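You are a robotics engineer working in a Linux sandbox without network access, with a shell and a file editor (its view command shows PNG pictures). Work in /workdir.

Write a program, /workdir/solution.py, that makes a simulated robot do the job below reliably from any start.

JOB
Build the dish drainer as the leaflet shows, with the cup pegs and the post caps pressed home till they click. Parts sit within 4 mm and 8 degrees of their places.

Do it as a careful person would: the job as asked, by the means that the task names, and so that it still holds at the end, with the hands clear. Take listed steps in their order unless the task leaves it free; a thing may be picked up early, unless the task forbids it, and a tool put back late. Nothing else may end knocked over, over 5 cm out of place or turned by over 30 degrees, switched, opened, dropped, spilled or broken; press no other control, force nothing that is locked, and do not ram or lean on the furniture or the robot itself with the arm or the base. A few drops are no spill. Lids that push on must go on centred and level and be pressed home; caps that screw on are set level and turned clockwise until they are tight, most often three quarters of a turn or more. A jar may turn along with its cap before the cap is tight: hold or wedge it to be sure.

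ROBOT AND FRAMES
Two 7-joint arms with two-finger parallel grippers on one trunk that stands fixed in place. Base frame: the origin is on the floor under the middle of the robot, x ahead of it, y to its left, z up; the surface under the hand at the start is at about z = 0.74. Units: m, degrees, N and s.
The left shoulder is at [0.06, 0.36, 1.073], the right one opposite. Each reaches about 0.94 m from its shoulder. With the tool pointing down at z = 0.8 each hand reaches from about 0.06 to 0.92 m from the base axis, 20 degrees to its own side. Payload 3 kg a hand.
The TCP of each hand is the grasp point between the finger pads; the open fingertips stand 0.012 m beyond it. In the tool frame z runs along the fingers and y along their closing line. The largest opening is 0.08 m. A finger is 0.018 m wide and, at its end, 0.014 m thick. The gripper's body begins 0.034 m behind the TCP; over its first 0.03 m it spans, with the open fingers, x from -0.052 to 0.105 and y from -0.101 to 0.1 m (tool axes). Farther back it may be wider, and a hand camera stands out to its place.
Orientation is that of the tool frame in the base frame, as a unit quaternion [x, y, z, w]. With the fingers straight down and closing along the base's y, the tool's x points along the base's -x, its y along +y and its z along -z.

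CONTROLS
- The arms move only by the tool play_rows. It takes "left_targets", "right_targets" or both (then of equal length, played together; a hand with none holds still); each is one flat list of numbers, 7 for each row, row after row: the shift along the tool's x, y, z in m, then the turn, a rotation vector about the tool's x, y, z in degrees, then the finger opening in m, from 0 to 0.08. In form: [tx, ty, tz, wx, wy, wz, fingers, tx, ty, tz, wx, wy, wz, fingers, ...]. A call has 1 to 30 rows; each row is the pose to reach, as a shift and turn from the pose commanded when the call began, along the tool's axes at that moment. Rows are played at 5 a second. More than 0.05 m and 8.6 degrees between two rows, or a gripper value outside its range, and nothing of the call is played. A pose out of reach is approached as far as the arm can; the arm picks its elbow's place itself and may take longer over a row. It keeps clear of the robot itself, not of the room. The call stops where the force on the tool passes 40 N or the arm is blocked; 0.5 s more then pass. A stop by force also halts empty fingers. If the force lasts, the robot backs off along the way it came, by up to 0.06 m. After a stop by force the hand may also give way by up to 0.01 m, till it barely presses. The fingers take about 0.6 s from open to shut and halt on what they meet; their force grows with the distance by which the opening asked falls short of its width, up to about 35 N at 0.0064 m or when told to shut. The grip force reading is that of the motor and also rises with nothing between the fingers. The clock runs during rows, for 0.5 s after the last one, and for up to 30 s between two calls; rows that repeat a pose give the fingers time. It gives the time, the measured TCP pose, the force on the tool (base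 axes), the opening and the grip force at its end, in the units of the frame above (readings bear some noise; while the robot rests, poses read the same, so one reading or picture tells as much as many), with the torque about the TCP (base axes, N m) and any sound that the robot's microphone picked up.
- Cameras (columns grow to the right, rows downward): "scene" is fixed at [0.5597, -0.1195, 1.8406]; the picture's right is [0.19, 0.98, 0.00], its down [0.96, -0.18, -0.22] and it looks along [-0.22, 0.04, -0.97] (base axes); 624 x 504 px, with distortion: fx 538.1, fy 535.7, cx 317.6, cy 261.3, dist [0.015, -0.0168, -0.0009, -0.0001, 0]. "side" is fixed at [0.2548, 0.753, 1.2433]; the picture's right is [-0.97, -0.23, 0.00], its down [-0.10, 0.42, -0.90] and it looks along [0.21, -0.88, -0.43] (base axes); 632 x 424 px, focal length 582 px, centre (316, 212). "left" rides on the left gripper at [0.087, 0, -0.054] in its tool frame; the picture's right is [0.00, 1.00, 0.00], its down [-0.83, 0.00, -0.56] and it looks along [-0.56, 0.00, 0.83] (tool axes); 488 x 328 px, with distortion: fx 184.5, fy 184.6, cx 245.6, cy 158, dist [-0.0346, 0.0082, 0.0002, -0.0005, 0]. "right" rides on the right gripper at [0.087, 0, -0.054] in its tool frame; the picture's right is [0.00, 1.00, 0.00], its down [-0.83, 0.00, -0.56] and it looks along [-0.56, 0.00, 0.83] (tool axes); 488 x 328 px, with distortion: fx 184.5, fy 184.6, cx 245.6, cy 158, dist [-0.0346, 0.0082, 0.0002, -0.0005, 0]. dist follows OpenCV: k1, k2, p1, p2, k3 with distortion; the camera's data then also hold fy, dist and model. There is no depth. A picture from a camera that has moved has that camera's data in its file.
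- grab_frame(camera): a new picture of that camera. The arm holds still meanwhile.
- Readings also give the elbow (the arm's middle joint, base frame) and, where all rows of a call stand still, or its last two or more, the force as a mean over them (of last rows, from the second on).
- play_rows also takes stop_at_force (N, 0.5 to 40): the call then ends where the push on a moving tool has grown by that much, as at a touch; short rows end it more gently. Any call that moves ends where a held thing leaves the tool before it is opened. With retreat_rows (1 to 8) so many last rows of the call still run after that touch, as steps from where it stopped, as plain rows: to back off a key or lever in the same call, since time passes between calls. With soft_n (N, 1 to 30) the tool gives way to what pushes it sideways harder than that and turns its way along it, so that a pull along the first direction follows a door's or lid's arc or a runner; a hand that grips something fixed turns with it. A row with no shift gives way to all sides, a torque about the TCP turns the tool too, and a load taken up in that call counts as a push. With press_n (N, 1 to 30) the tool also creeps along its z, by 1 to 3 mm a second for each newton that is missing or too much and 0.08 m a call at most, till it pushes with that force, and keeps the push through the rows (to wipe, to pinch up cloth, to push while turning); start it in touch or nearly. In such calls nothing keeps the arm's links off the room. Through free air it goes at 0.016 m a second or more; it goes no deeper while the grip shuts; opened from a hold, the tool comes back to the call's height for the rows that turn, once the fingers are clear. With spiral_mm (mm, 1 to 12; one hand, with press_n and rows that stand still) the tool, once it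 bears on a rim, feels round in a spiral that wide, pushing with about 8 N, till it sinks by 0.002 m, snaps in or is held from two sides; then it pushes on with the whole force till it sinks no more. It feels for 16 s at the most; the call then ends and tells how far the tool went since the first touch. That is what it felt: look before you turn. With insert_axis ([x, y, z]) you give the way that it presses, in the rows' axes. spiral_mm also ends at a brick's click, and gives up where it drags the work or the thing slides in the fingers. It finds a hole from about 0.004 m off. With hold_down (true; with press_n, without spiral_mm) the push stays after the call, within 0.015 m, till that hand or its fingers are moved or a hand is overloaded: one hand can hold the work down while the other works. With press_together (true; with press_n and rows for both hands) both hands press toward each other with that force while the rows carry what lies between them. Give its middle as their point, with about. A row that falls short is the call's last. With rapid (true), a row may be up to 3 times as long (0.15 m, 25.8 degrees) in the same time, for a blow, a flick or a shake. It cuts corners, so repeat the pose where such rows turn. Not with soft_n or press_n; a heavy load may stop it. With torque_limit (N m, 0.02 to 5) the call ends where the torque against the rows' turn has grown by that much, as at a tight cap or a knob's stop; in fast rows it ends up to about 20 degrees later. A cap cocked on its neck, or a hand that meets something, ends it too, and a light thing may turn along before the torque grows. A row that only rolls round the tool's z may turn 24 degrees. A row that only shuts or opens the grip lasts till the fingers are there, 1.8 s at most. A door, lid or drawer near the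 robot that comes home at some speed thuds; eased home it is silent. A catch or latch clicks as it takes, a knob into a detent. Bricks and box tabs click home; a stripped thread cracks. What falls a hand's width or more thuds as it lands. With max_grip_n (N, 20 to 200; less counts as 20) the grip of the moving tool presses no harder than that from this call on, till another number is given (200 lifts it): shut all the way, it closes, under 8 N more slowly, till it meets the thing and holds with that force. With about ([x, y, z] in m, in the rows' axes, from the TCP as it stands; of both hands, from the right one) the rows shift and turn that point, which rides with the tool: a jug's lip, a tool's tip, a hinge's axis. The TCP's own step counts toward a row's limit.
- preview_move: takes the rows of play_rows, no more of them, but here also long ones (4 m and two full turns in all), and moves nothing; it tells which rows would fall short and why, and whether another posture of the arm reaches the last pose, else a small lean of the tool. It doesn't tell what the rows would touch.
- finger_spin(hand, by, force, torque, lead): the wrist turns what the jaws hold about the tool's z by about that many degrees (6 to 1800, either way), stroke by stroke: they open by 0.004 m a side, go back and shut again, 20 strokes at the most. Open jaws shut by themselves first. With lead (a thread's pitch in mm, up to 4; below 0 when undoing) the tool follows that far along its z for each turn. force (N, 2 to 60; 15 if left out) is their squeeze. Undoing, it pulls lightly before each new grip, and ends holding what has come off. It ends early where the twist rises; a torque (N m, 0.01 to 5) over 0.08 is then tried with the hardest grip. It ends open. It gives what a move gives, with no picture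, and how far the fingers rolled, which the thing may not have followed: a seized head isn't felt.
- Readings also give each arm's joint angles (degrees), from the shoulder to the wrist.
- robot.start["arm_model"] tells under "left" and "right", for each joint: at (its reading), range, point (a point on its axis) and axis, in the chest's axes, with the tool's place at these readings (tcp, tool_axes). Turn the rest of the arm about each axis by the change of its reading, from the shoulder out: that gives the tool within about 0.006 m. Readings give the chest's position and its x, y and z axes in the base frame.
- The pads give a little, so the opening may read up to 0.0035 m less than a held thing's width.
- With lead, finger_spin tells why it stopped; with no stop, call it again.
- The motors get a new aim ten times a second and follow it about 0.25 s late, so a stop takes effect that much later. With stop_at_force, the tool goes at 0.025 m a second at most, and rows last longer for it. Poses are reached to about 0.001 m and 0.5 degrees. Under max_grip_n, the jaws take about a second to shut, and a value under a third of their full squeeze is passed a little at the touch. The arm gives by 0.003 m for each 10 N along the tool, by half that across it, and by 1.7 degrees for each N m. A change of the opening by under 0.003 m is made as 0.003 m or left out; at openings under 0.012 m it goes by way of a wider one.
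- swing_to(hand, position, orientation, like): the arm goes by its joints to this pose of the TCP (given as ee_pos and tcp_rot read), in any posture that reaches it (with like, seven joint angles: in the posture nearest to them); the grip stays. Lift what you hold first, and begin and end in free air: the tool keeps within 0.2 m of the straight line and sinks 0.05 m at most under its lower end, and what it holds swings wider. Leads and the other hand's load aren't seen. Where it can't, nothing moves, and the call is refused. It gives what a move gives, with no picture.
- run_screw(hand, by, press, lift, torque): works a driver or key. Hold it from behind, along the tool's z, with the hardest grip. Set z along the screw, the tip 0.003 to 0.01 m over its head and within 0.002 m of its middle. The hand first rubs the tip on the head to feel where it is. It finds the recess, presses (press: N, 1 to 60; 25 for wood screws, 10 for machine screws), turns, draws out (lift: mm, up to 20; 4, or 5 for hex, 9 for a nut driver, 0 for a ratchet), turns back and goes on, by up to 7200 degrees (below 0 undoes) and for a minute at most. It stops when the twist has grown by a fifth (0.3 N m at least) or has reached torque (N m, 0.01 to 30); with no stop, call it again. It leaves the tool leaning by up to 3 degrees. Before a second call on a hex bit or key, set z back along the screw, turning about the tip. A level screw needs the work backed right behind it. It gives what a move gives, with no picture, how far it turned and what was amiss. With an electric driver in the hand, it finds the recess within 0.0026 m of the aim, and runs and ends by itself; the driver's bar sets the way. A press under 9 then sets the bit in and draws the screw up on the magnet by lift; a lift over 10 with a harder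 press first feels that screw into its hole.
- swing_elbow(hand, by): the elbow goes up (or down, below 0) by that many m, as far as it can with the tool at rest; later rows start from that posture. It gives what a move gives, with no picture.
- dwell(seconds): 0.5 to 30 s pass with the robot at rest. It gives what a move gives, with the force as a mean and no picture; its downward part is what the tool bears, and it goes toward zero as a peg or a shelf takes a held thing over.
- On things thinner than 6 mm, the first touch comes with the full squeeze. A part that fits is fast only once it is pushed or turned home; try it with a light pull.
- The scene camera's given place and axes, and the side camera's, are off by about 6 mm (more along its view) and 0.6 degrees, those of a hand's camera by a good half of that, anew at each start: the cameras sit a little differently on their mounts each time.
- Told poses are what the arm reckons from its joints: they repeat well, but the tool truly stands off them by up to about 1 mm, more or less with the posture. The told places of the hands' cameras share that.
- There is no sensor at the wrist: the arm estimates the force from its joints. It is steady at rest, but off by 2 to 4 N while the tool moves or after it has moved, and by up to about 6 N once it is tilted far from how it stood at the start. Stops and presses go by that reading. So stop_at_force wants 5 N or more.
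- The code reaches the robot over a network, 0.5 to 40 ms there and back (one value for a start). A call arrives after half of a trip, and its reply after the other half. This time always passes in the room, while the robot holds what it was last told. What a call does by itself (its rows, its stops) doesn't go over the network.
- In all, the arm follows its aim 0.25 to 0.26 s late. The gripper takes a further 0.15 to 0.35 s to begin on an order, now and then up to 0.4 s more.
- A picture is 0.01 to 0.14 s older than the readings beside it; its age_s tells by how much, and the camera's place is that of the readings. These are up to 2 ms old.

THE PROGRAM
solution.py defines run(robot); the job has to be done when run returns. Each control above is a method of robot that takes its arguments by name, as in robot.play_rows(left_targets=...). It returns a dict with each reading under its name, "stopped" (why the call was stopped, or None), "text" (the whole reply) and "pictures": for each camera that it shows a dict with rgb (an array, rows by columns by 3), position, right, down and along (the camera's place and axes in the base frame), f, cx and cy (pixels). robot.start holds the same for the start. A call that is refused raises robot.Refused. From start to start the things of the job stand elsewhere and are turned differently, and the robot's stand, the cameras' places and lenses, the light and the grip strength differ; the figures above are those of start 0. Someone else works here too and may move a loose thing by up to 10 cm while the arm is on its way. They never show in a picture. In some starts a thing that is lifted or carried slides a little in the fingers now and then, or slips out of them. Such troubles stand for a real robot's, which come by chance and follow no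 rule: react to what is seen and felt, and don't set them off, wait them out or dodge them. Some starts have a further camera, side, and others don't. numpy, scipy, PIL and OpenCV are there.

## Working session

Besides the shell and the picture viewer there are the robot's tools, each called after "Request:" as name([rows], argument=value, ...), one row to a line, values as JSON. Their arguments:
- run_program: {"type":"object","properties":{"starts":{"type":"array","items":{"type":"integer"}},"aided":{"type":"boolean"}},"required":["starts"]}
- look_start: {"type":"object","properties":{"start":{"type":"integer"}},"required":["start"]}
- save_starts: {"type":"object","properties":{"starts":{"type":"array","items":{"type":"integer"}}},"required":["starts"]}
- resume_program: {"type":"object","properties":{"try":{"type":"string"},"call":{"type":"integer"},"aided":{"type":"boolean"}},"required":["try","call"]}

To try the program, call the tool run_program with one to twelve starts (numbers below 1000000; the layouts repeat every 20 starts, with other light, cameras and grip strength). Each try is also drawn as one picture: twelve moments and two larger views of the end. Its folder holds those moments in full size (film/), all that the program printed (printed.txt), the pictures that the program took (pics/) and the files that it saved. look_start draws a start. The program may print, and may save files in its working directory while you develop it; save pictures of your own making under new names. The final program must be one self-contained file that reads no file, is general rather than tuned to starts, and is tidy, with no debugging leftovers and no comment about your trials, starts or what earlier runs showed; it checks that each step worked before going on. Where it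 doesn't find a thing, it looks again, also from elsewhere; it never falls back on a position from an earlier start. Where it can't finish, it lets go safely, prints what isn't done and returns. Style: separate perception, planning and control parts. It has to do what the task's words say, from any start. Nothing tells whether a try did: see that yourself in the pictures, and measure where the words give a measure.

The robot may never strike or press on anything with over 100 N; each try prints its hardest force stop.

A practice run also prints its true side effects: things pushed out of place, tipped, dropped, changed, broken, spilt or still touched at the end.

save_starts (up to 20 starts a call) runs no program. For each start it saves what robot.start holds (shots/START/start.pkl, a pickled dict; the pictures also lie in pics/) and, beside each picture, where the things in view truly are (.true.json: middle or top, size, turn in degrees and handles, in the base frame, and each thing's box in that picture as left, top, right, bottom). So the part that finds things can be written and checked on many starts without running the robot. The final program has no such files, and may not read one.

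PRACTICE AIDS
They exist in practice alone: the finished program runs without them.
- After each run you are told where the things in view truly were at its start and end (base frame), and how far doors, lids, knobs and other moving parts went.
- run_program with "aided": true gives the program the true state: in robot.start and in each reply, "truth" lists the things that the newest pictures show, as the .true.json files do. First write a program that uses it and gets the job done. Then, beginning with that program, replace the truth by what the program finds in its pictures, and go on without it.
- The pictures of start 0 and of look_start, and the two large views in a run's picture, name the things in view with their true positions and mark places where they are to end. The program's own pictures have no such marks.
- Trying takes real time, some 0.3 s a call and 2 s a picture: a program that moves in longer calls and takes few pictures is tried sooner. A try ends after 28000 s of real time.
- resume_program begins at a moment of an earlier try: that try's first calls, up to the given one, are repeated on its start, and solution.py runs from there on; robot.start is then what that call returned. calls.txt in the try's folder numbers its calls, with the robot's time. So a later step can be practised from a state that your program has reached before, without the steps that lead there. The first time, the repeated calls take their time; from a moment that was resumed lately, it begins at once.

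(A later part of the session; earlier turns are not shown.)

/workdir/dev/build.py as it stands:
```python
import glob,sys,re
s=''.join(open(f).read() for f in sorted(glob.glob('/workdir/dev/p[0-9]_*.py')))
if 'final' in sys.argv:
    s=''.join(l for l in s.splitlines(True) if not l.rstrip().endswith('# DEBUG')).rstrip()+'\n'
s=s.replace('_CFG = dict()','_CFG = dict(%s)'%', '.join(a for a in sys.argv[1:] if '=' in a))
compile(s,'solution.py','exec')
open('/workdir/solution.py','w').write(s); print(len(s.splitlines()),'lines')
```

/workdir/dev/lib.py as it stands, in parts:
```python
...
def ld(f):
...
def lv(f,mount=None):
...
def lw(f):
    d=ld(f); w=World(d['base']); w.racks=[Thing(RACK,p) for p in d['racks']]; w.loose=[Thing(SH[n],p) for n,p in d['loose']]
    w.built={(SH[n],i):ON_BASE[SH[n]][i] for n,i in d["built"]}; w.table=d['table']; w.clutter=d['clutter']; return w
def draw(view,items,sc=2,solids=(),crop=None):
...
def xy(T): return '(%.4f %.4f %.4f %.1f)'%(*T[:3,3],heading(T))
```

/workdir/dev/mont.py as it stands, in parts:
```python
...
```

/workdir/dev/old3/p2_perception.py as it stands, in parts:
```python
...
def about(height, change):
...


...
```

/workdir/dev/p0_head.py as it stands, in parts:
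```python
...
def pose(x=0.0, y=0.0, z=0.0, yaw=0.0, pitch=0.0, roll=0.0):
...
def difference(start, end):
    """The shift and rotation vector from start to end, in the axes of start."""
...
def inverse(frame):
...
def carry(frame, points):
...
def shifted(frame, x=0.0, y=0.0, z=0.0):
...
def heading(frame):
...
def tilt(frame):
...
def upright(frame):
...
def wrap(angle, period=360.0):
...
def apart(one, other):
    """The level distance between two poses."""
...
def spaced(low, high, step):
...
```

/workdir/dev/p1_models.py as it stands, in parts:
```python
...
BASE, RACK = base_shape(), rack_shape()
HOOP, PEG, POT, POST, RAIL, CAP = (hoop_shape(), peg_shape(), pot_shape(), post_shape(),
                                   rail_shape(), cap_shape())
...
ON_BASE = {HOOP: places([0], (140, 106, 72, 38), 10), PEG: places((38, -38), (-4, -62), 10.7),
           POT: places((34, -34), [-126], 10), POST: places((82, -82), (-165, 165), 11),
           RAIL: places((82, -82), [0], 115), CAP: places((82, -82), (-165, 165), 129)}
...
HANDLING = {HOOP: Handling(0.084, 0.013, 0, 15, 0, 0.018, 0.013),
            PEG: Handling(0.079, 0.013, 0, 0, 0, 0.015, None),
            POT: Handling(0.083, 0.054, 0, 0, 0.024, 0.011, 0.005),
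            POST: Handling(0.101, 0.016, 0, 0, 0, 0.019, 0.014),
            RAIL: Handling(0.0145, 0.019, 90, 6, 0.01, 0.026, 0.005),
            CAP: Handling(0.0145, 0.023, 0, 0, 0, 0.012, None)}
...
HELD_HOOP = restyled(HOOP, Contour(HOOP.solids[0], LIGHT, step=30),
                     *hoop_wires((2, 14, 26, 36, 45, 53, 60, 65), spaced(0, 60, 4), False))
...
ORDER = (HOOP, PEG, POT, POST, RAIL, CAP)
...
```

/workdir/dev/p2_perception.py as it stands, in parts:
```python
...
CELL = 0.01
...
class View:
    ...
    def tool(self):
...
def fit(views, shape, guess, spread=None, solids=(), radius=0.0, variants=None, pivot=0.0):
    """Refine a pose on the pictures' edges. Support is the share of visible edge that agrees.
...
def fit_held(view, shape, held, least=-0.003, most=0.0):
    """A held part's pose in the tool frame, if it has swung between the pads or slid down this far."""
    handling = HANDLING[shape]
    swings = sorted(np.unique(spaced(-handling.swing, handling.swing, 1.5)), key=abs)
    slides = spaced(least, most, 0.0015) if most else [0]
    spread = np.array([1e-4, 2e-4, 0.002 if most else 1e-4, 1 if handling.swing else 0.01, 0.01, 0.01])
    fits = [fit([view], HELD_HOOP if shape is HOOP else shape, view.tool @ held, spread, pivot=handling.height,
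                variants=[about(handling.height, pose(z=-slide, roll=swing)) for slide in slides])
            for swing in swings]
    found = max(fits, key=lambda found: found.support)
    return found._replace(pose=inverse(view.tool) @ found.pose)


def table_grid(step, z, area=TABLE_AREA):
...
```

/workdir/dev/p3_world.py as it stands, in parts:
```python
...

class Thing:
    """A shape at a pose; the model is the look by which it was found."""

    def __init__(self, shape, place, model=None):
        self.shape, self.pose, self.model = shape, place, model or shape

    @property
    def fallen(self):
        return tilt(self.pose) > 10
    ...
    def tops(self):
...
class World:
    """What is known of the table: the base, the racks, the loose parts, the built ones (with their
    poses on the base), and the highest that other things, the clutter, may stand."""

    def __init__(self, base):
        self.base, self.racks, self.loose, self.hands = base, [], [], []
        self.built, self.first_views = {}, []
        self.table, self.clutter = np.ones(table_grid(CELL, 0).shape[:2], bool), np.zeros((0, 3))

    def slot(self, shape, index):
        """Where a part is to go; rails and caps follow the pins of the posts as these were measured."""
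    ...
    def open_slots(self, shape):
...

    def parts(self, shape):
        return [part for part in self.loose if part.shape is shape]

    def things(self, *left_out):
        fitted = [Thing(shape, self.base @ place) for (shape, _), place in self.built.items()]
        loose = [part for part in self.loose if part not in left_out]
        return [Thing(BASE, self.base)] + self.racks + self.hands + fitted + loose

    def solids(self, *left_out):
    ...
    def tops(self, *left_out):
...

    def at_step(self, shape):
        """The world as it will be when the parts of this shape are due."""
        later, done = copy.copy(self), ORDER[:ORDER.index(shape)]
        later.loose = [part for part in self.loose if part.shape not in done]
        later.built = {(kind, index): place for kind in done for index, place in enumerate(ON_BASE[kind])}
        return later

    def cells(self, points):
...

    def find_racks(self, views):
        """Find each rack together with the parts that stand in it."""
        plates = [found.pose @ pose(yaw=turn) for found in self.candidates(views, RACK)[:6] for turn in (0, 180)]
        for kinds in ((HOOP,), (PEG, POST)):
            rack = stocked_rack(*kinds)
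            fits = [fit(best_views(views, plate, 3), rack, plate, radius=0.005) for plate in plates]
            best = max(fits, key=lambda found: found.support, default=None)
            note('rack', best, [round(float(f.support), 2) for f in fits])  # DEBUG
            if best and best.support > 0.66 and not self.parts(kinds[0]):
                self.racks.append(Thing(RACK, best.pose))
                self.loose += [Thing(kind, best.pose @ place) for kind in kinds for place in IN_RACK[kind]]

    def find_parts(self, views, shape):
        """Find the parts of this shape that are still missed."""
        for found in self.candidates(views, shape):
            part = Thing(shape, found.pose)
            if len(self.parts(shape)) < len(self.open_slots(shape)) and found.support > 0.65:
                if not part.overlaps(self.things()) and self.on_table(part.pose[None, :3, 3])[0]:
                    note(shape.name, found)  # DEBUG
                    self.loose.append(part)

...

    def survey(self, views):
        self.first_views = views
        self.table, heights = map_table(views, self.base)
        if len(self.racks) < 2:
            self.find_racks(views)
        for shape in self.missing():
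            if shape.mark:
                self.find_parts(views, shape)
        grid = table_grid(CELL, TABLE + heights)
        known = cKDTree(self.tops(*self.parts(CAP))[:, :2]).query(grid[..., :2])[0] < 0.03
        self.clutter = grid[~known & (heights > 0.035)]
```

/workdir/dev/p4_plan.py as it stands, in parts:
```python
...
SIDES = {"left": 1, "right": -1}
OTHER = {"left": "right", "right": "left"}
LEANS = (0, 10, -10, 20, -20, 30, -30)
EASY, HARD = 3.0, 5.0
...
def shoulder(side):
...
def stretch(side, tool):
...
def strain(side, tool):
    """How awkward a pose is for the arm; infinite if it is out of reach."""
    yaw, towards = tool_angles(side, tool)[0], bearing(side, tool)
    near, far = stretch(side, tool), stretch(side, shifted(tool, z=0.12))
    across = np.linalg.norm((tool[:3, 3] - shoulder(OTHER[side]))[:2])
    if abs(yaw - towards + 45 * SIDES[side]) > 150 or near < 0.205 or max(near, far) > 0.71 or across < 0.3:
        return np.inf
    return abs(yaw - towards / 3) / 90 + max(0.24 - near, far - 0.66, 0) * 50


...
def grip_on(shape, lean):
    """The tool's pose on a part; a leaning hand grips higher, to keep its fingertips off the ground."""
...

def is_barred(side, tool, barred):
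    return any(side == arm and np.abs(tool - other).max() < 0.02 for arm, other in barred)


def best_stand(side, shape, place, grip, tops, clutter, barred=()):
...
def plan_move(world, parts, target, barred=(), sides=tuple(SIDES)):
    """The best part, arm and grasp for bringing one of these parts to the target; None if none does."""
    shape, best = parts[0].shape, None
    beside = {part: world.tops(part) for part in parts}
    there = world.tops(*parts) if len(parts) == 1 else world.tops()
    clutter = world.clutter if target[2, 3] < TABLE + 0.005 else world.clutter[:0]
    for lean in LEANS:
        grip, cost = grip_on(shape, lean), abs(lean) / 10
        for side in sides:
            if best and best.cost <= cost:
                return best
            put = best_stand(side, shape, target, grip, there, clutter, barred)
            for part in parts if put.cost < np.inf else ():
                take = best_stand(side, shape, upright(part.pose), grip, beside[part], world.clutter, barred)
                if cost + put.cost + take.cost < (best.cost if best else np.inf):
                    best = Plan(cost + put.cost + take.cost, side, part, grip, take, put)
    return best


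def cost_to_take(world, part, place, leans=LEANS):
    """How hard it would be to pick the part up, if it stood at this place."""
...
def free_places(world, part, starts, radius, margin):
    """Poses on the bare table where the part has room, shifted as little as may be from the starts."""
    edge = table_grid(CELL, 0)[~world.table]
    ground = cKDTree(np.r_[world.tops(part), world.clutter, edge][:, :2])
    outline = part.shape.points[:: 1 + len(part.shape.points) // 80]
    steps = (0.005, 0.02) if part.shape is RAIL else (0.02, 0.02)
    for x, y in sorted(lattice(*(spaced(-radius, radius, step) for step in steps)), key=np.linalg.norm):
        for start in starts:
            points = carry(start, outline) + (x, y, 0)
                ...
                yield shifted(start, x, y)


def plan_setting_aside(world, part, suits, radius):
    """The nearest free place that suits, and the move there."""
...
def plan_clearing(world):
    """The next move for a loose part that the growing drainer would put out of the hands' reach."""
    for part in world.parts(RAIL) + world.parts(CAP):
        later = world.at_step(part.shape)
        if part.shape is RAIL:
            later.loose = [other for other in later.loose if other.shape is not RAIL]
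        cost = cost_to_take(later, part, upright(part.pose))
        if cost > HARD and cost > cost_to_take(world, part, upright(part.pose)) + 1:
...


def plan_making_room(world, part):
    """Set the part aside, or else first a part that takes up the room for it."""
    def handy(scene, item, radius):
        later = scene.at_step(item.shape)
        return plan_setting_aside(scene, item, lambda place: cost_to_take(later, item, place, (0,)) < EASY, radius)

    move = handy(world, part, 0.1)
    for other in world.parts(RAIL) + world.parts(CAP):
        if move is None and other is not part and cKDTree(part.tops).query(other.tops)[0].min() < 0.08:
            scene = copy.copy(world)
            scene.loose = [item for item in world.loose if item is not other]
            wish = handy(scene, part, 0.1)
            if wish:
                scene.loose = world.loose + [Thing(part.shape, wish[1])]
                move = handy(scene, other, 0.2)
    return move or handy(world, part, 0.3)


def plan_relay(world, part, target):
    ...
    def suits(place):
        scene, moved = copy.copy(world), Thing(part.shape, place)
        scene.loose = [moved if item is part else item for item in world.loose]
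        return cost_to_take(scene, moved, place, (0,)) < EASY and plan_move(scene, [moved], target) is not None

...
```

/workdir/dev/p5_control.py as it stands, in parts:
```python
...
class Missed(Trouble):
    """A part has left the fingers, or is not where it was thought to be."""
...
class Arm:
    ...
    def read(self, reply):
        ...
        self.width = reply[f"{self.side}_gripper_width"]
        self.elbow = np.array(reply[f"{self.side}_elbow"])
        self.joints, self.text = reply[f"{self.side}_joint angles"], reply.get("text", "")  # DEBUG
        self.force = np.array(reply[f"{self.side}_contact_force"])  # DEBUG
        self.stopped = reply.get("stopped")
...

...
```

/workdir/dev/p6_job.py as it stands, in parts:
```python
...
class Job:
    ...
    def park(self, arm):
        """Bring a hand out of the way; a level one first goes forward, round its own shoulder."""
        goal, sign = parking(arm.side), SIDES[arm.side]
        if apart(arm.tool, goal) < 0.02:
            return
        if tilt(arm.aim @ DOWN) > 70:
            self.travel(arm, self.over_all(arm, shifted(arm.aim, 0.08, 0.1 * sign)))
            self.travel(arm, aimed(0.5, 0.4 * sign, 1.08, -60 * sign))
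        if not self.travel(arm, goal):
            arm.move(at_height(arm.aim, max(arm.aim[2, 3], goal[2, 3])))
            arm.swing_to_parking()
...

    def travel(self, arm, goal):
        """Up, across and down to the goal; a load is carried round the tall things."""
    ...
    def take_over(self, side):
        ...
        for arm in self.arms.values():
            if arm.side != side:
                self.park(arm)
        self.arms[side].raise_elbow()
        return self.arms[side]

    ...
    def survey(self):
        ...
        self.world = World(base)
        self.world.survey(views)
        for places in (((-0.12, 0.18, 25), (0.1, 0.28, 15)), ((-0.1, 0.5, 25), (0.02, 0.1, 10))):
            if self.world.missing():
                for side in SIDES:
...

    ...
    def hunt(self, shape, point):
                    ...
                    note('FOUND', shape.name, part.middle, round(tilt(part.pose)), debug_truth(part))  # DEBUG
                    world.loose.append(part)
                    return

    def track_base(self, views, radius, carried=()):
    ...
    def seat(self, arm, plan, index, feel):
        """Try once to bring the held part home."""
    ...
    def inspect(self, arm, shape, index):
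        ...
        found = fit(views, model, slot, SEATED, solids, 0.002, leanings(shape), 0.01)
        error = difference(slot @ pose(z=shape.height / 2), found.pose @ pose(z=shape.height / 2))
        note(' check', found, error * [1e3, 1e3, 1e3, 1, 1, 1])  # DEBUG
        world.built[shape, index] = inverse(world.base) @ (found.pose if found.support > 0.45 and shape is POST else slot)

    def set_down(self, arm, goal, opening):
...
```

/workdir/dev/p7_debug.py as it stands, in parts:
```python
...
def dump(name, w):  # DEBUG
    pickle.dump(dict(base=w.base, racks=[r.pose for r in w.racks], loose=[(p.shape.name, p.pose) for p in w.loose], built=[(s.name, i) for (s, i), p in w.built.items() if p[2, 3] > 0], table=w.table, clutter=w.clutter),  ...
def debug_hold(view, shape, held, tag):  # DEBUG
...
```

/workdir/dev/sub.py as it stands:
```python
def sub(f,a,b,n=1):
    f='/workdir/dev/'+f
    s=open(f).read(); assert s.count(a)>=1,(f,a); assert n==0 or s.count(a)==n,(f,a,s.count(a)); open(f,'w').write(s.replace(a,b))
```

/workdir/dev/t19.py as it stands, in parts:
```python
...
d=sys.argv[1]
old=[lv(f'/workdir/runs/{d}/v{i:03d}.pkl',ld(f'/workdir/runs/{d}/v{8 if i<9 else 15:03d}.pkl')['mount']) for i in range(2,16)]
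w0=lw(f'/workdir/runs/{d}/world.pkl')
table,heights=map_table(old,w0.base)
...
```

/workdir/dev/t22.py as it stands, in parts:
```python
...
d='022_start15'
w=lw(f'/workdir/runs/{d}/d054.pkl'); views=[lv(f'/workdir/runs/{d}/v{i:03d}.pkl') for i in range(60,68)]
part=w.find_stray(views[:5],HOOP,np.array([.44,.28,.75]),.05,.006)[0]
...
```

```bash
cd /workdir/dev; python3 - <<'E'
from sub import sub
sub('p2_perception.py','''    swings = sorted(np.unique(spaced(-handling.swing, handling.swing, 1.5)), key=abs)
    slides = spaced(least, most, 0.0015) if most else [0]
    spread = np.array([1e-4, 2e-4, 0.002 if most else 1e-4, 1 if handling.swing else 0.01, 0.01, 0.01])
    fits = [fit([view], HELD_HOOP if shape is HOOP else shape, view.tool @ held, spread, pivot=handling.height,
                variants=[about(handling.height, pose(z=-slide, roll=swing)) for slide in slides])
            for swing in swings]
    found = max(fits, key=lambda found: found.support)
''','''    swings = sorted(np.unique(spaced(-handling.swing, handling.swing, 1.2)), key=abs)
    slides = spaced(least, most, 0.0015) if most else [0]
    variants = [about(handling.height, pose(z=-slide, roll=swing)) for slide in slides for swing in swings]
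    spread = np.array([1e-4, 3e-4, 0.002 if most else 1e-4, 1.2 if handling.swing else 0.01, 0.01, 0.01])
    # A hoop's leg is faint beside what lies behind it, so each of its swings is fitted by itself.
    model, groups = (HELD_HOOP, [[variant] for variant in variants]) if shape is HOOP else (shape, [variants])
    found = max((fit([view], model, view.tool @ held, spread, variants=group, pivot=handling.height)
                 for group in groups), key=lambda each: each.support)
''')
# world: hands may be left out; work zone
sub('p3_world.py','''        loose = [part for part in self.loose if part not in left_out]
        return [Thing(BASE, self.base)] + self.racks + self.hands + fitted + loose
''','''        loose = [thing for thing in self.hands + self.loose if thing not in left_out]
        return [Thing(BASE, self.base)] + self.racks + fitted + loose
''')
sub('p3_world.py','''        self.table, self.clutter = np.ones(table_grid(CELL, 0).shape[:2], bool), np.zeros((0, 3))
''','''        self.table = self.bench = np.ones(table_grid(CELL, 0).shape[:2], bool)
        self.clutter = np.zeros((0, 3))
''')
sub('p3_world.py','''    poses on the base), and the highest that other things, the clutter, may stand."""''','''    poses on the base), the highest that other things (the clutter) may stand, and the bench: the
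    bare stretch of the table that belongs to this job."""''')
sub('p3_world.py','''        known = cKDTree(self.tops(*self.parts(CAP))[:, :2]).query(grid[..., :2])[0] < 0.03
        self.clutter = grid[~known & (heights > 0.035)]
''','''        tops = self.tops()[:, :2]
        known = cKDTree(self.tops(*self.parts(CAP))[:, :2]).query(grid[..., :2])[0] < 0.03
        self.clutter = grid[~known & (heights > 0.035)]
        bare = (heights == 0) | (cKDTree(tops).query(grid[..., :2])[0] < 0.03)
        self.bench = self.table & bare & (grid[..., 1] < tops[:, 1].max() + 0.05)
''')
sub('p3_world.py','''    def at_step(self, shape):''','''    def changed(self, gone=(), come=()):
        """The world as it would be with some loose parts gone and others come."""
        scene = copy.copy(self)
        scene.loose = [part for part in self.loose if part not in gone] + list(come)
        return scene

    def at_step(self, shape):''')
sub('p3_world.py','''        later, done = copy.copy(self), ORDER[:ORDER.index(shape)]
        later.loose = [part for part in self.loose if part.shape not in done]
''','''        done = ORDER[:ORDER.index(shape)]
        later = self.changed([part for part in self.loose if part.shape in done])
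''')
sub('p4_plan.py','''    edge = table_grid(CELL, 0)[~world.table]
''','''    edge = table_grid(CELL, 0)[~world.bench]
''')
sub('p4_plan.py','''    there = world.tops(*parts) if len(parts) == 1 else world.tops()
''','''    there = world.tops(*world.hands, *(parts if len(parts) == 1 else ()))
''')
sub('p4_plan.py','''        later = world.at_step(part.shape)
        if part.shape is RAIL:
            later.loose = [other for other in later.loose if other.shape is not RAIL]
''','''        later = world.at_step(part.shape).changed(world.parts(RAIL))
''')
sub('p4_plan.py','''    def handy(scene, item, radius):
        later = scene.at_step(item.shape)
        return plan_setting_aside(scene, item, lambda place: cost_to_take(later, item, place, (0,)) < EASY, radius)

    move = handy(world, part, 0.1)
    for other in world.parts(RAIL) + world.parts(CAP):
        if move is None and other is not part and cKDTree(part.tops).query(other.tops)[0].min() < 0.08:
            scene = copy.copy(world)
            scene.loose = [item for item in world.loose if item is not other]
            wish = handy(scene, part, 0.1)
            if wish:
                scene.loose = world.loose + [Thing(part.shape, wish[1])]
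                move = handy(scene, other, 0.2)
    return move or handy(world, part, 0.3)
''','''    def handy(scene, item, place):
        return cost_to_take(scene.at_step(item.shape), item, place, (0,)) < EASY

    def aside(scene, radius):
        return plan_setting_aside(scene, part, lambda place: handy(scene, part, place), radius)

    def out_of_the_way(other, wish):
        scene = world.changed(come=[Thing(part.shape, wish)])

        def suits(place):
            after = world.changed([other], [Thing(other.shape, place)])
            return apart(place, other.pose) > 0.004 and handy(scene, other, place) and handy(after, part, wish)

        return plan_setting_aside(scene, other, suits, 0.2)

    move = aside(world, 0.1)
    for other in world.parts(RAIL) + world.parts(CAP):
        if move is None and other is not part and cKDTree(part.tops).query(other.tops)[0].min() < 0.08:
            wished = aside(world.changed([other]), 0.1)
            move = wished and out_of_the_way(other, wished[1])
    return move or aside(world, 0.3)
''')
sub('p4_plan.py','''        scene, moved = copy.copy(world), Thing(part.shape, place)
        scene.loose = [moved if item is part else item for item in world.loose]
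''','''        moved = Thing(part.shape, place)
        scene = world.changed([part], [moved])
''')
sub('p4_plan.py','''    near, far = stretch(side, tool), stretch(side, shifted(tool, z=0.12))
    across = np.linalg.norm((tool[:3, 3] - shoulder(OTHER[side]))[:2])
    if abs(yaw - towards + 45 * SIDES[side]) > 150 or near < 0.205 or max(near, far) > 0.71 or across < 0.3:
        return np.inf
''','''    near, far = sorted((stretch(side, tool), stretch(side, shifted(tool, z=0.12))))
    hand = carry(tool, [(0, 0, 0), (0, 0, -0.2)])[:, :2] - shoulder(OTHER[side])[:2]
    crosses = np.linalg.norm(hand, axis=1).min() < 0.3 or (hand[:, 1] * SIDES[side]).min() < -0.1
    if abs(yaw - towards + 45 * SIDES[side]) > 150 or near < 0.205 or far > 0.71 or crosses:
        return np.inf
''')
# control
sub('p5_control.py','''        self.elbow = np.array(reply[f"{self.side}_elbow"])
''','''        self.elbow = np.array(reply[f"{self.side}_elbow"])
        self.twisted = abs(reply[f"{self.side}_joint angles"][2]) > 70
''')
sub('p6_job.py','''        if apart(arm.tool, goal) < 0.02:
            return
''','''        if apart(arm.tool, goal) < 0.02 and not arm.twisted:
            return
''')
sub('p6_job.py','''        if not self.travel(arm, goal):
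            arm.move(at''','''        if not self.travel(arm, goal) or arm.twisted:
            arm.move(at''')
sub('p6_job.py','''            if arm.side != side:
                self.park(arm)
''','''            if arm.side != side or arm.twisted:
                self.park(arm)
''')
sub('p6_job.py','''        world.built[shape, index] = inverse(world.base) @ (found.pose if found.support > 0.45 and shape is POST else slot)
''','''        shows = found.support > 0.45
        if HANDLING[shape].margin and not (shows and sits_at(shape, found.pose, slot)):
            raise Missed(shape, slot[:3, 3])
        world.fitted(shape, index, found.pose)
''')
sub('p6_job.py','''        error = difference(slot @ pose(z=shape.height / 2), found.pose @ pose(z=shape.height / 2))
''','''        error = difference(slot @ pose(z=shape.height / 2), found.pose @ pose(z=shape.height / 2))  # DEBUG
''')
sub('p6_job.py','''        shows = found.support > 0.45
        if HANDLING[shape].margin and not (shows and sits_at(shape, found.pose, slot)):
''','''        if HANDLING[shape].margin and not (found.support > 0.45 and sits_at(shape, found.pose, slot)):
''')
sub('p6_job.py','''                    world.loose.append(part)
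                    return
''','''                    world.take_in(part)
                    return
''')
sub('p3_world.py','''class Thing:''','''def sits_at(shape, place, slot):
    """Whether a part at this pose is down in its seat."""
    x, y, z = carry(inverse(slot) @ place, [0, 0, 0.01]) - (0, 0, 0.01)
    turn = wrap(heading(place) - heading(slot), 180) if shape.symmetry else 0
    return np.hypot(x, y) < 0.004 and abs(z) < 0.004 and abs(turn) < 4 and tilt(place) < (1.5 if shape is RAIL else 9)


class Thing:''')
sub('p3_world.py','''    def parts(self, shape):''','''    def fitted(self, shape, index, place):
        self.built[shape, index] = inverse(self.base) @ (place if shape is POST else self.slot(shape, index))

    def take_in(self, part):
        """Enter a part that was found: as built, if it sits in a place that needs no click."""
        for index in self.open_slots(part.shape) if HANDLING[part.shape].margin else ():
            if sits_at(part.shape, part.pose, self.slot(part.shape, index)):
                self.fitted(part.shape, index, part.pose)
                return
        self.loose.append(part)

    def parts(self, shape):''')
sub('p7_debug.py','table=w.table,','table=w.table, bench=w.bench,')
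sub('lib.py',"w.table=d['table'];","w.table=d['table']; w.bench=d.get('bench',w.table);")
E
cat > t24.py <<'E'
from lib import *
import time
for d in sorted(glob.glob('/workdir/runs/01[1-5]_start*')):
    try: w=lw(d+'/world.pkl')
    except Exception: continue
    if len(w.loose)<20: print(d,len(w.loose))
    old=[lv(f'{d}/v{i:03d}.pkl',ld(f'{d}/v{8 if i<9 else 15:03d}.pkl')['mount']) for i in range(2,16)]
    t0=time.time(); racks=[r.pose for r in w.racks]; loose=w.loose
    w2=World(w.base); lib_note=note; note=lambda *a:None
    w2.find_racks(old); e=[round(min(apart(r.pose,q) for q in racks)*1e3,1) for r in w2.racks]
    w.survey(old); s=''
    for k in range(6):
        m=plan_clearing(w)
        if not m: break
        s+=' %s %s->%s'%(m[0].part.shape.name[5:],np.round(m[0].part.pose[:2,3],3),np.round(m[1][:2,3],3)); w=w.changed([m[0].part],[Thing(m[0].part.shape,m[1])])
    cs=[]
    for sh in ORDER:
        c=[]
        for i in range(len(ON_BASE[sh])):
            p=plan_move(w,w.parts(sh),w.slot(sh,i)); c.append(p.cost if p else np.inf)
            if p: w.loose.remove(p.part)
            w.built[sh,i]=ON_BASE[sh][i]
        cs.append('%.0f'%max(c))
    print(d[-11:],e,s,cs,'%.0fs'%(time.time()-t0),flush=True)
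E
timeout 570 python3 t24.py
```

```text
000 rack (0.5150 -0.4200 0.7400 -179.8)|0.76,1466 [0.55 0.54 0.76 0.76 0.37 0.37 0.4 0.4 0.39 0.39 0.38 0.39]
000 rack (0.5008 0.1994 0.7400 0.0)|0.86,1634 [0.86 0.54 0.41 0.4 0.29 0.32 0.58 0.34 0.32 0.34 0.34 0.33]
/011_start0 [np.float64(0.3), np.float64(0.5)]  ['4', '1', '2', '2', '4', '3'] 19s
000 rack (0.5154 -0.4714 0.7400 -179.8)|0.85,1516 [0.57 0.56 0.85 0.85 0.41 0.41 0.39 0.4 0.42 0.42 0.32 0.32]
000 rack (0.5016 0.1499 0.7400 0.2)|0.82,1611 [0.82 0.53 0.46 0.46 0.35 0.32 0.31 0.33 0.57 0.35 0.27 0.28]
/011_start2 [np.float64(0.2), np.float64(0.2)]  rail [ 0.355 -0.14 ]->[ 0.345 -0.14 ] ['3', '1', '0', '2', '4', '1'] 12s
000 rack (0.5657 -0.4688 0.7400 0.3)|0.67,1495 [0.56 0.57 0.67 0.67 0.32 0.31 0.41 0.4 0.4 0.4 0.31 0.31]
000 rack (0.5508 0.1494 0.7400 -0.1)|0.71,1648 [0.71 0.5 0.42 0.37 0.19 0.19 0.49 0.34 0.33 0.3 0.18 0.18]
012_start10 [np.float64(0.3), np.float64(1.0)]  cap [ 0.316 -0.098]->[0.356 0.042] rail [ 0.403 -0.158]->[ 0.323 -0.158] ['3', '1', '0', '2', '3', '2'] 23s
000 rack (0.5674 -0.5210 0.7400 -179.8)|0.82,1537 [0.54 0.54 0.82 0.82 0.38 0.39 0.38 0.39 0.37 0.37 0.31 0.31]
000 rack (0.5518 0.1010 0.7400 0.0)|0.86,1749 [0.86 0.55 0.41 0.43 0.6 0.33 0.32 0.32 0.3 0.3 0.25 0.26]
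012_start11 [np.float64(0.6), np.float64(0.6)]  rail [ 0.399 -0.228]->[0.389 0.072] ['3', '2', '0', '2', '2', '4'] 22s
000 rack (0.5175 -0.4702 0.7400 -179.6)|0.75,1447 [0.54 0.56 0.74 0.75 0.43 0.42 0.42 0.42 0.39 0.4 0.43 0.44]
000 rack (0.5019 0.1509 0.7400 0.0)|0.79,1619 [0.79 0.51 0.41 0.42 0.35 0.35 0.34 0.35 0.34 0.31 0.59 0.38]
012_start12 [np.float64(0.5), np.float64(0.4)]  rail [ 0.355 -0.203]->[ 0.35  -0.203] ['5', '2', '3', '2', '3', '4'] 16s
000 rack (0.5658 -0.3708 0.7400 -179.9)|0.87,1552 [0.55 0.55 0.87 0.87 0.62 0.62 0.32 0.33 0.26 0.26 0.27 0.22]
000 rack (0.5510 0.2507 0.7400 0.3)|0.82,1712 [0.82 0.56 0.42 0.43 0.33 0.33 0.57 0.34 0.24 0.23 0.24 0.22]
/012_start3 [np.float64(0.1), np.float64(0.4)]  rail [ 0.39  -0.055]->[ 0.38  -0.055] ['3', '1', '0', '2', '3', '6'] 15s
000 rack (0.5174 -0.4699 0.7400 -179.9)|0.80,1405 [0.8 0.8 0.54 0.53 0.61 0.62 0.41 0.41 0.4 0.4 0.37 0.38]
000 rack (0.5015 0.1508 0.7400 0.2)|0.84,1605 [0.49 0.4 0.84 0.5 0.39 0.35 0.35 0.34 0.29 0.33 0.29 0.32]
/012_start4 [np.float64(0.1), np.float64(0.3)]  ['3', '1', '2', '2', '4', '1'] 16s
000 rack (0.5164 -0.4690 0.7400 -179.8)|0.84,1500 [0.53 0.53 0.83 0.84 0.41 0.41 0.35 0.35 0.39 0.39 0.35 0.35]
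000 rack (0.5009 0.1503 0.7400 0.1)|0.77,1627 [0.77 0.49 0.46 0.45 0.55 0.31 0.3 0.27 0.31 0.32 0.28 0.32]
/012_start5 [np.float64(0.3), np.float64(0.1)]  rail [ 0.298 -0.054]->[ 0.293 -0.054] rail [ 0.357 -0.128]->[ 0.342 -0.128] ['3', '2', '4', '2', '4', '2'] 14s
000 rack (0.5172 -0.4213 0.7400 0.1)|0.84,1535 [0.62 0.62 0.84 0.83 0.45 0.46 0.43 0.43 0.39 0.4 0.3 0.29]
000 rack (0.5009 0.2007 0.7400 0.0)|0.89,1649 [0.89 0.59 0.45 0.49 0.43 0.31 0.35 0.37 0.62 0.36 0.31 0.28]
/012_start6 [np.float64(0.4), np.float64(0.9)]  rail [ 0.347 -0.086]->[ 0.337 -0.086] ['3', '1', '4', '2', '4', '3'] 17s
000 rack (0.5179 -0.4202 0.7400 -179.9)|0.80,1530 [0.55 0.56 0.79 0.8 0.38 0.38 0.4 0.38 0.33 0.33 0.32 0.34]
000 rack (0.4999 0.2009 0.7400 0.5)|0.76,1611 [0.76 0.5 0.42 0.38 0.3 0.33 0.54 0.33 0.27 0.28 0.28 0.32]
/012_start7 [np.float64(0.1), np.float64(1.4)]  rail [ 0.353 -0.11 ]->[ 0.268 -0.11 ] ['3', '1', '1', '2', '2', '5'] 20s
000 rack (0.6172 -0.3691 0.7400 -179.8)|0.87,1469 [0.52 0.51 0.87 0.87 0.49 0.48 0.37 0.36 0.37 0.36 0.41 0.41]
000 rack (0.6006 0.2505 0.7400 -0.0)|0.85,1627 [0.85 0.56 0.44 0.42 0.41 0.3 0.44 0.23 0.58 0.35 0.39 0.26]
/012_start8 [np.float64(0.1), np.float64(0.5)]  ['4', '1', '0', '2', '2', '6'] 27s
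000 rack (0.5648 -0.5205 0.7400 -180.0)|0.84,1699 [0.56 0.54 0.83 0.84 0.33 0.36 0.41 0.41 0.34 0.3 0.28 0.27]
000 rack (0.5506 0.1000 0.7400 0.2)|0.83,1802 [0.83 0.57 0.44 0.45 0.57 0.38 0.34 0.37 0.27 0.29 0.19 0.26]
/012_start9 [np.float64(0.3), np.float64(1.3)]  ['3', '2', '1', '2', 'inf', 'inf'] 36s
000 rack (0.5163 -0.5685 0.7400 -179.7)|0.77,1473 [0.56 0.55 0.76 0.77 0.41 0.4 0.3 0.29 0.32 0.32 0.26 0.26]
000 rack (0.5005 0.0505 0.7400 0.3)|0.68,1667 [0.68 0.48 0.41 0.35 0.46 0.28 0.28 0.27 0.25 0.26 0.24 0.21]
/013_start1 [np.float64(0.2), np.float64(0.7)]  rail [ 0.352 -0.26 ]->[ 0.347 -0.2  ] ['4', '2', '0', '2', '5', '2'] 27s
000 rack (0.5175 -0.4203 0.7400 -179.9)|0.83,1668 [0.56 0.56 0.83 0.83 0.59 0.58 0.4 0.4 0.37 0.36 0.39 0.39]
000 rack (0.5012 0.2007 0.7400 0.0)|0.85,1697 [0.85 0.56 0.39 0.42 0.28 0.32 0.3 0.32 0.6 0.37 0.37 0.25]
013_start13 [np.float64(0.3), np.float64(0.1)]  rail [ 0.284 -0.087]->[ 0.279 -0.087] rail [ 0.346 -0.129]->[ 0.326 -0.129] ['3', '1', '4', '2', '3', '5'] 34s
/workdir/runs/013_start14 19
000 rack (0.5155 -0.5704 0.7400 179.7)|0.77,1511 [0.77 0.77 0.56 0.55 0.37 0.36 0.35 0.35 0.29 0.29 0.26 0.26]
000 rack (0.5011 0.0501 0.7400 0.3)|0.80,1676 [0.39 0.4 0.8 0.52 0.61 0.35 0.3 0.3 0.25 0.22 0.19 0.21]
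000 cutlery pot (0.3167 -0.5966 0.7400 -0.0)|0.75,301
013_start14 [np.float64(0.2), np.float64(0.5)]  rail [ 0.351 -0.292]->[ 0.336 -0.232] ['3', '2', '0', '2', '5', '4'] 28s
000 rack (0.5168 -0.5196 0.7400 -179.8)|0.77,1483 [0.55 0.55 0.77 0.77 0.4 0.41 0.46 0.46 0.36 0.37 0.35 0.35]
000 rack (0.5008 0.1005 0.7400 0.2)|0.83,1606 [0.83 0.51 0.38 0.39 0.32 0.35 0.4 0.31 0.57 0.31 0.31 0.3]
013_start15 [np.float64(0.2), np.float64(0.1)]  ['6', '2', '0', '2', '5', '2'] 19s
000 rack (0.5162 -0.5196 0.7400 -180.0)|0.77,1483 [0.53 0.54 0.77 0.77 0.43 0.44 0.39 0.38 0.34 0.33 0.34 0.34]
000 rack (0.5006 0.1007 0.7400 0.4)|0.72,1609 [0.72 0.48 0.39 0.36 0.39 0.3 0.31 0.34 0.48 0.29 0.32 0.28]
015_start15 [np.float64(0.3), np.float64(0.7)]  ['6', '2', '0', '2', '5', '2'] 17s
000 rack (0.5162 -0.4687 0.7400 -179.5)|0.74,1421 [0.53 0.53 0.73 0.74 0.51 0.51 0.4 0.39 0.38 0.36 0.4 0.4]
000 rack (0.5000 0.1499 0.7400 0.0)|0.83,1587 [0.83 0.54 0.41 0.38 0.29 0.28 0.59 0.35 0.31 0.3 0.31 0.33]
015_start16 [np.float64(0.9), np.float64(0.8)]  ['9', '2', '6', '2', '4', '2'] 24s
000 rack (0.5156 -0.4718 0.7400 -179.8)|0.81,1422 [0.56 0.56 0.81 0.81 0.41 0.4 0.42 0.42 0.38 0.38 0.36 0.38]
000 rack (0.5000 0.1500 0.7400 -0.1)|0.72,1597 [0.72 0.52 0.48 0.41 0.37 0.32 0.52 0.36 0.33 0.34 0.28 0.35]
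015_start17 [np.float64(0.1), np.float64(1.1)]  rail [ 0.359 -0.239]->[ 0.354 -0.219] cap [0.412 0.064]->[0.392 0.084] ['4', '2', '4', '2', '4', '1'] 28s
```

```bash
cd /workdir/dev; grep -E "ASIDE|INSTALL (side|post)" ../runs/012_start9/log.txt | cut -c1-150; cat > t25.py <<'E'
from lib import *
d='/workdir/runs/012_start9'
w=lw(d+'/world.pkl'); print(xy(w.base),[xy(p.pose) for p in w.parts(RAIL)+w.parts(CAP)])
l=w.at_step(RAIL)
for i in (0,1):
  for s in SIDES:
    print(i,s,[round(best_stand(s,RAIL,l.slot(RAIL,i),grip_on(RAIL,a),l.tops(),l.clutter[:0]).cost,1) for a in LEANS],[round(best_stand(s,RAIL,l.parts(RAIL)[i].pose,grip_on(RAIL,a),l.tops(l.parts(RAIL)[i]),l.clutter).cost,1) for a in LEANS])
E
python3 t25.py
```

```text
015 ASIDE side rail 0 left (0.3907 -0.2395 0.7400 -2.2) (0.3107 0.0405 0.7400 -1.6) [1.1 t180 o29] [0.8 t180 o33]
137 ASIDE post cap 0 right (0.6188 -0.0247 0.7400 -0.0) (0.6388 0.0753 0.7400 -0.0) [8.0 t125 o37] [3.6 t185 o37]
141 INSTALL side rail 0 right 1.7 (0.3107 0.0405 0.7400 -1.6) lean 0 [0.8 t0 o33] [0.9 t0 o33]
152 INSTALL side rail 1 left 1.6 (0.3381 -0.1593 0.7400 -3.6) lean 0 [0.8 t180 o33] [0.8 t180 o33]
163 INSTALL post cap 0 right 0.8 (0.4109 0.1642 0.7400 -0.0) lean 0 [0.0 t20 o37] [0.8 t290 o37]
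170 INSTALL post cap 1 right 0.8 (0.3615 0.0771 0.7400 -0.0) lean 0 [0.0 t20 o37] [0.8 t285 o37]
177 INSTALL post cap 2 left 2.0 (0.7353 0.1180 0.7400 -0.0) lean 0 [1.3 t270 o37] [0.7 t290 o37]
184 INSTALL post cap 3 left 2.6 (0.6388 0.0753 0.7400 -0.0) lean -10 [1.0 t330 o37] [0.6 t290 o37]
(0.5254 -0.2476 0.7391 -1.6) ['(0.3907 -0.2395 0.7400 -2.2)', '(0.3381 -0.1593 0.7400 -3.6)', '(0.6188 -0.0247 0.7400 -0.0)', '(0.7353 0.1180 0.7400 -0.0)', '(0.3615 0.0771 0.7400 -0.0)', '(0.4109 0.1642 0.7400 -0.0)']
0 left [inf, inf, inf, inf, np.float64(2.3), inf, np.float64(1.2)] [inf, inf, inf, inf, inf, inf, inf]
0 right [np.float64(0.9), np.float64(0.9), np.float64(0.9), np.float64(0.9), np.float64(0.9), np.float64(0.9), np.float64(1.1)] [inf, inf, inf, inf, inf, inf, inf]
1 left [np.float64(0.8), np.float64(1.5), np.float64(0.8), np.float64(3.2), np.float64(0.8), inf, np.float64(0.8)] [np.float64(0.8), np.float64(0.8), np.float64(0.8), np.float64(0.8), np.float64(2.7), inf, inf]
1 right [np.float64(0.9), np.float64(0.9), np.float64(0.9), np.float64(0.9), np.float64(0.9), np.float64(0.9), inf] [np.float64(0.8), np.float64(0.8), np.float64(1.2), np.float64(2.7), np.float64(3.4), inf, inf]
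```

```bash
cd /workdir/dev; cat > t25.py <<'E'
from lib import *
note=lambda *a:None
ims=[]
for d in ('012_start9','012_start11','013_start15','012_start8'):
    d='/workdir/runs/'+d
    w=lw(d+'/world.pkl')
    old=[lv(f'{d}/v{i:03d}.pkl',ld(f'{d}/v{8 if i<9 else 15:03d}.pkl')['mount']) for i in range(2,16)]
    w.survey(old)
    im=np.dstack([w.bench*120,w.table*90,w.table*60]).astype(np.uint8); im[w.cells(w.clutter)]=(0,0,255); im[w.cells(w.tops())]=255
    ims.append(cv2.resize(im[::-1,::-1],None,fx=5,fy=5,interpolation=cv2.INTER_NEAREST))
    print(table_grid(CELL,0)[w.table].min(0))
cv2.imwrite('/workdir/pics/a.png',np.vstack([np.hstack(ims[:2]),np.hstack(ims[2:])]))
E
python3 t25.py
```

```text
[ 0.3  -0.67  0.  ]
[ 0.3  -0.67  0.  ]
[ 0.25 -0.69  0.  ]
[ 0.35 -0.53  0.  ]
```

View /workdir/pics/a.png

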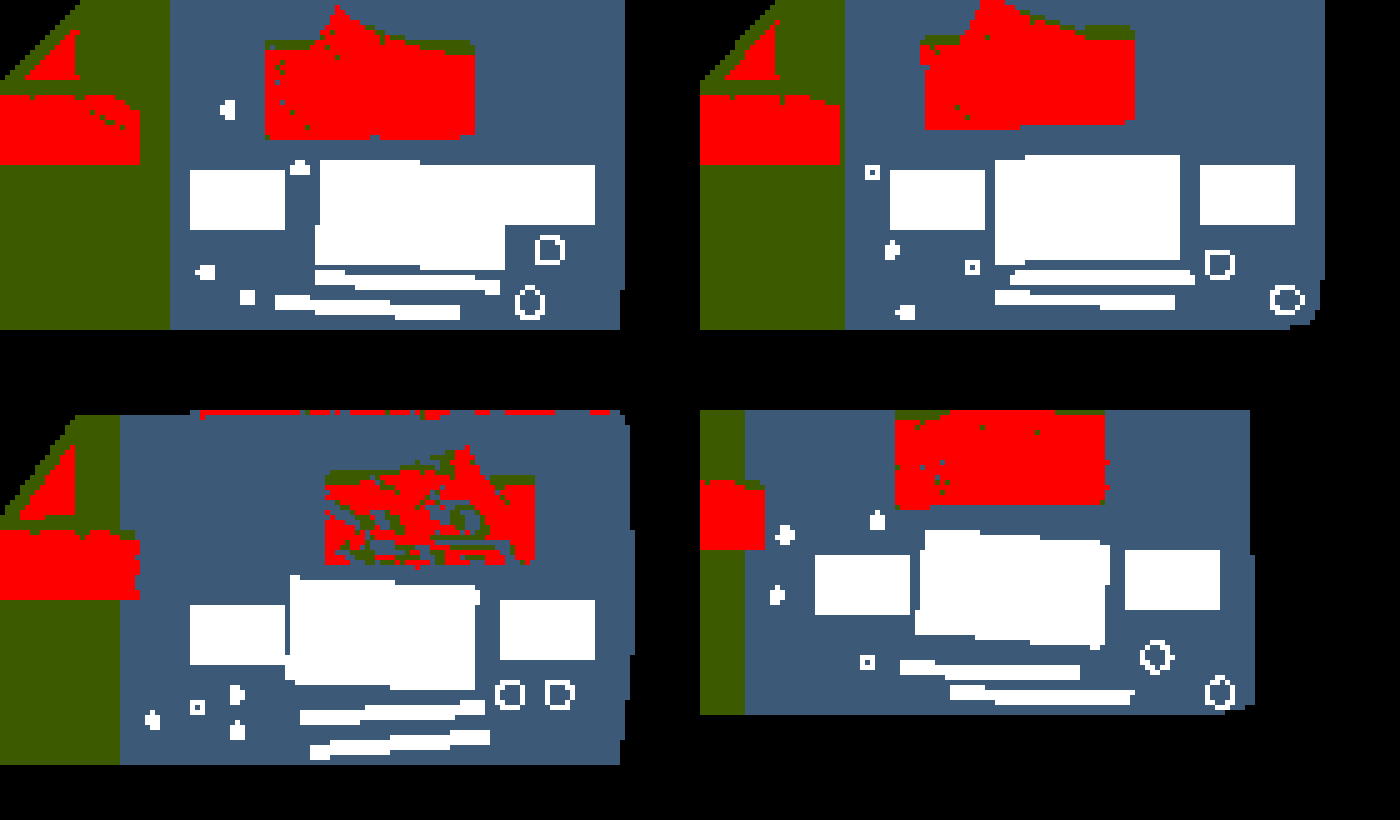

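```bash
cd /workdir/dev; cat > t25.py <<'E'
from lib import *
note=lambda *a:None
d='/workdir/runs/012_start9'
w=lw(d+'/world.pkl')
old=[lv(f'{d}/v{i:03d}.pkl',ld(f'{d}/v{8 if i<9 else 15:03d}.pkl')['mount']) for i in range(2,16)]
w.survey(old)
A,B=w.parts(RAIL)
s=w.changed([B])
for x in np.arange(.39,.33,-.005):
    p=shifted(A.pose,x-A.pose[0,3]); print(round(x,3),round(cost_to_take(s.at_step(RAIL),A,p,(0,)),1),end=' | ')
wish=plan_setting_aside(s,A,lambda p:cost_to_take(s.at_step(RAIL),A,p,(0,))<EASY,.1)[1]; print(xy(wish))
sc=w.changed(come=[Thing(RAIL,wish)])
here=upright(B.pose)
for k,p in enumerate(free_places(sc,B,[here,here@pose(yaw=2)],.2,.012)):
    print(xy(p),round(cost_to_take(sc.at_step(RAIL),B,p,(0,)),1),round(cost_to_take(w.changed([B],[Thing(RAIL,p)]).at_step(RAIL),A,wish,(0,)),1))
    if k>6: break
E
python3 t25.py
```

```text
0.39 inf | 0.385 inf | 0.38 inf | 0.375 inf | 0.37 2.3 | 0.365 1.3 | 0.36 0.8 | 0.355 0.8 | 0.35 0.8 | 0.345 0.8 | 0.34 0.8 | 0.335 0.8 | (0.3707 -0.2395 0.7400 -2.2)
(0.3381 -0.1593 0.7400 -3.6) inf 5.7
(0.3381 -0.1593 0.7400 -1.6) inf inf
(0.3331 -0.1593 0.7400 -3.6) 2.3 3.2
(0.3331 -0.1593 0.7400 -1.6) 2.2 4.3
(0.3281 -0.1593 0.7400 -3.6) 0.9 2.5
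(0.3281 -0.1593 0.7400 -1.6) 0.8 2.8
(0.3231 -0.1593 0.7400 -3.6) 0.8 2.5
(0.3231 -0.1593 0.7400 -1.6) 0.8 2.5
```

```bash
cd /workdir/dev; python3 - <<'E'
from sub import sub
sub('p4_plan.py','''        scene = world.changed(come=[Thing(part.shape, wish)])

        def suits(place):
            after = world.changed([other], [Thing(other.shape, place)])
            return apart(place, other.pose) > 0.004 and handy(scene, other, place) and handy(after, part, wish)

        return plan_setting_aside(scene, other, suits, 0.2)
''','''        wished = Thing(part.shape, wish)

        def suits(place):
            moved = Thing(other.shape, place)
            return (apart(place, other.pose) > 0.004 and between(moved, wished) > 0.015
                    and handy(world.changed(come=[wished]), other, place)
                    and handy(world.changed([other], [moved]), part, wish))

        return plan_setting_aside(world, other, suits, 0.2)
''')
sub('p4_plan.py','''        if move is None and other is not part and cKDTree(part.tops).query(other.tops)[0].min() < 0.08:
            wished = aside(world.changed([other]), 0.1)
            move = wished and out_of_the_way(other, wished[1])
''','''        if move is None and other is not part and between(part, other) < 0.08:
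            freed_move = aside(world.changed([other]), 0.1)
            move = freed_move and out_of_the_way(other, freed_move[1])
''')
sub('p4_plan.py','''def is_barred(''','''def between(one, other):
    """The level gap between two things."""
    return cKDTree(one.tops[:, :2]).query(other.tops[:, :2])[0].min()


def is_barred(''')
sub('p3_world.py','''    def find_racks(self, views):''','''    def find_racks(self, views, support):''')
sub('p3_world.py','best.support > 0.66 and','best.support > support and')
sub('p3_world.py','''    def find_parts(self, views, shape):''','''    def find_parts(self, views, shape, support):''')
sub('p3_world.py','and found.support > 0.65:\n                if not part.overlaps','and found.support > support:\n                if not part.overlaps')
sub('p3_world.py','''    def survey(self, views):
''','''    def survey(self, views, support=0.66):
        """Map the table, and find what is still missed, if its fit has this support."""
''')
sub('p3_world.py','self.find_racks(views)','self.find_racks(views, support)')
sub('p3_world.py','self.find_parts(views, shape)','self.find_parts(views, shape, support)')
sub('p6_job.py','''        for places in (((-0.12, 0.18, 25), (0.1, 0.28, 15)), ((-0.1, 0.5, 25), (0.02, 0.1, 10))):
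''','''        for support, places in ((0.65, ((-0.12, 0.18, 25), (0.1, 0.28, 15))), (0.58, ((-0.1, 0.5, 25), (0, 0.1, 10)))):
''')
sub('p6_job.py','''                self.world.survey(views)
''','''                self.world.survey(views, support)
''')
E
sed -i 's/^import time/import time\nnote=lambda *a:None/; s/w2.find_racks(old); e=.*/e=0/; s/lib_note=note; note=lambda \*a:None/pass/' t24.py; sed -i "s#glob.glob('/workdir/runs/01\[1-5\]_start\*')#[x for a in sys.argv[1:] for x in glob.glob('/workdir/runs/'+a)]#" t24.py; (python3 t24.py 012_start9 012_start5 012_start11 > o1.txt & python3 t24.py 013_start13 013_start1 015_start17 012_start10 > o2.txt; wait); cat o1.txt o2.txt; cd ..; python3 dev/build.py
```

```text
012_start11 0  rail [ 0.355 -0.198]->[ 0.34  -0.198] rail [ 0.399 -0.228]->[ 0.384 -0.228] ['3', '2', '0', '2', '3', '4'] 11s
/012_start5 0  rail [ 0.298 -0.054]->[ 0.293 -0.054] rail [ 0.357 -0.128]->[ 0.342 -0.128] ['3', '2', '4', '2', '4', '2'] 8s
/012_start9 0  rail [ 0.338 -0.159]->[ 0.328 -0.159] rail [ 0.391 -0.239]->[ 0.371 -0.239] ['3', '2', '1', '2', '3', 'inf'] 16s
012_start10 0  rail [ 0.364 -0.17 ]->[ 0.354 -0.19 ] rail [ 0.403 -0.158]->[ 0.398 -0.158] ['3', '1', '0', '2', '4', '2'] 7s
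/013_start1 0  rail [ 0.352 -0.26 ]->[ 0.347 -0.2  ] ['4', '2', '0', '2', '5', '2'] 7s
013_start13 0  rail [ 0.284 -0.087]->[ 0.279 -0.087] rail [ 0.346 -0.129]->[ 0.326 -0.129] ['3', '1', '4', '2', '3', '5'] 13s
015_start17 0  rail [ 0.359 -0.239]->[ 0.354 -0.219] cap [0.412 0.064]->[0.392 0.084] ['4', '2', '4', '2', '4', '1'] 14s
2184 lines
```

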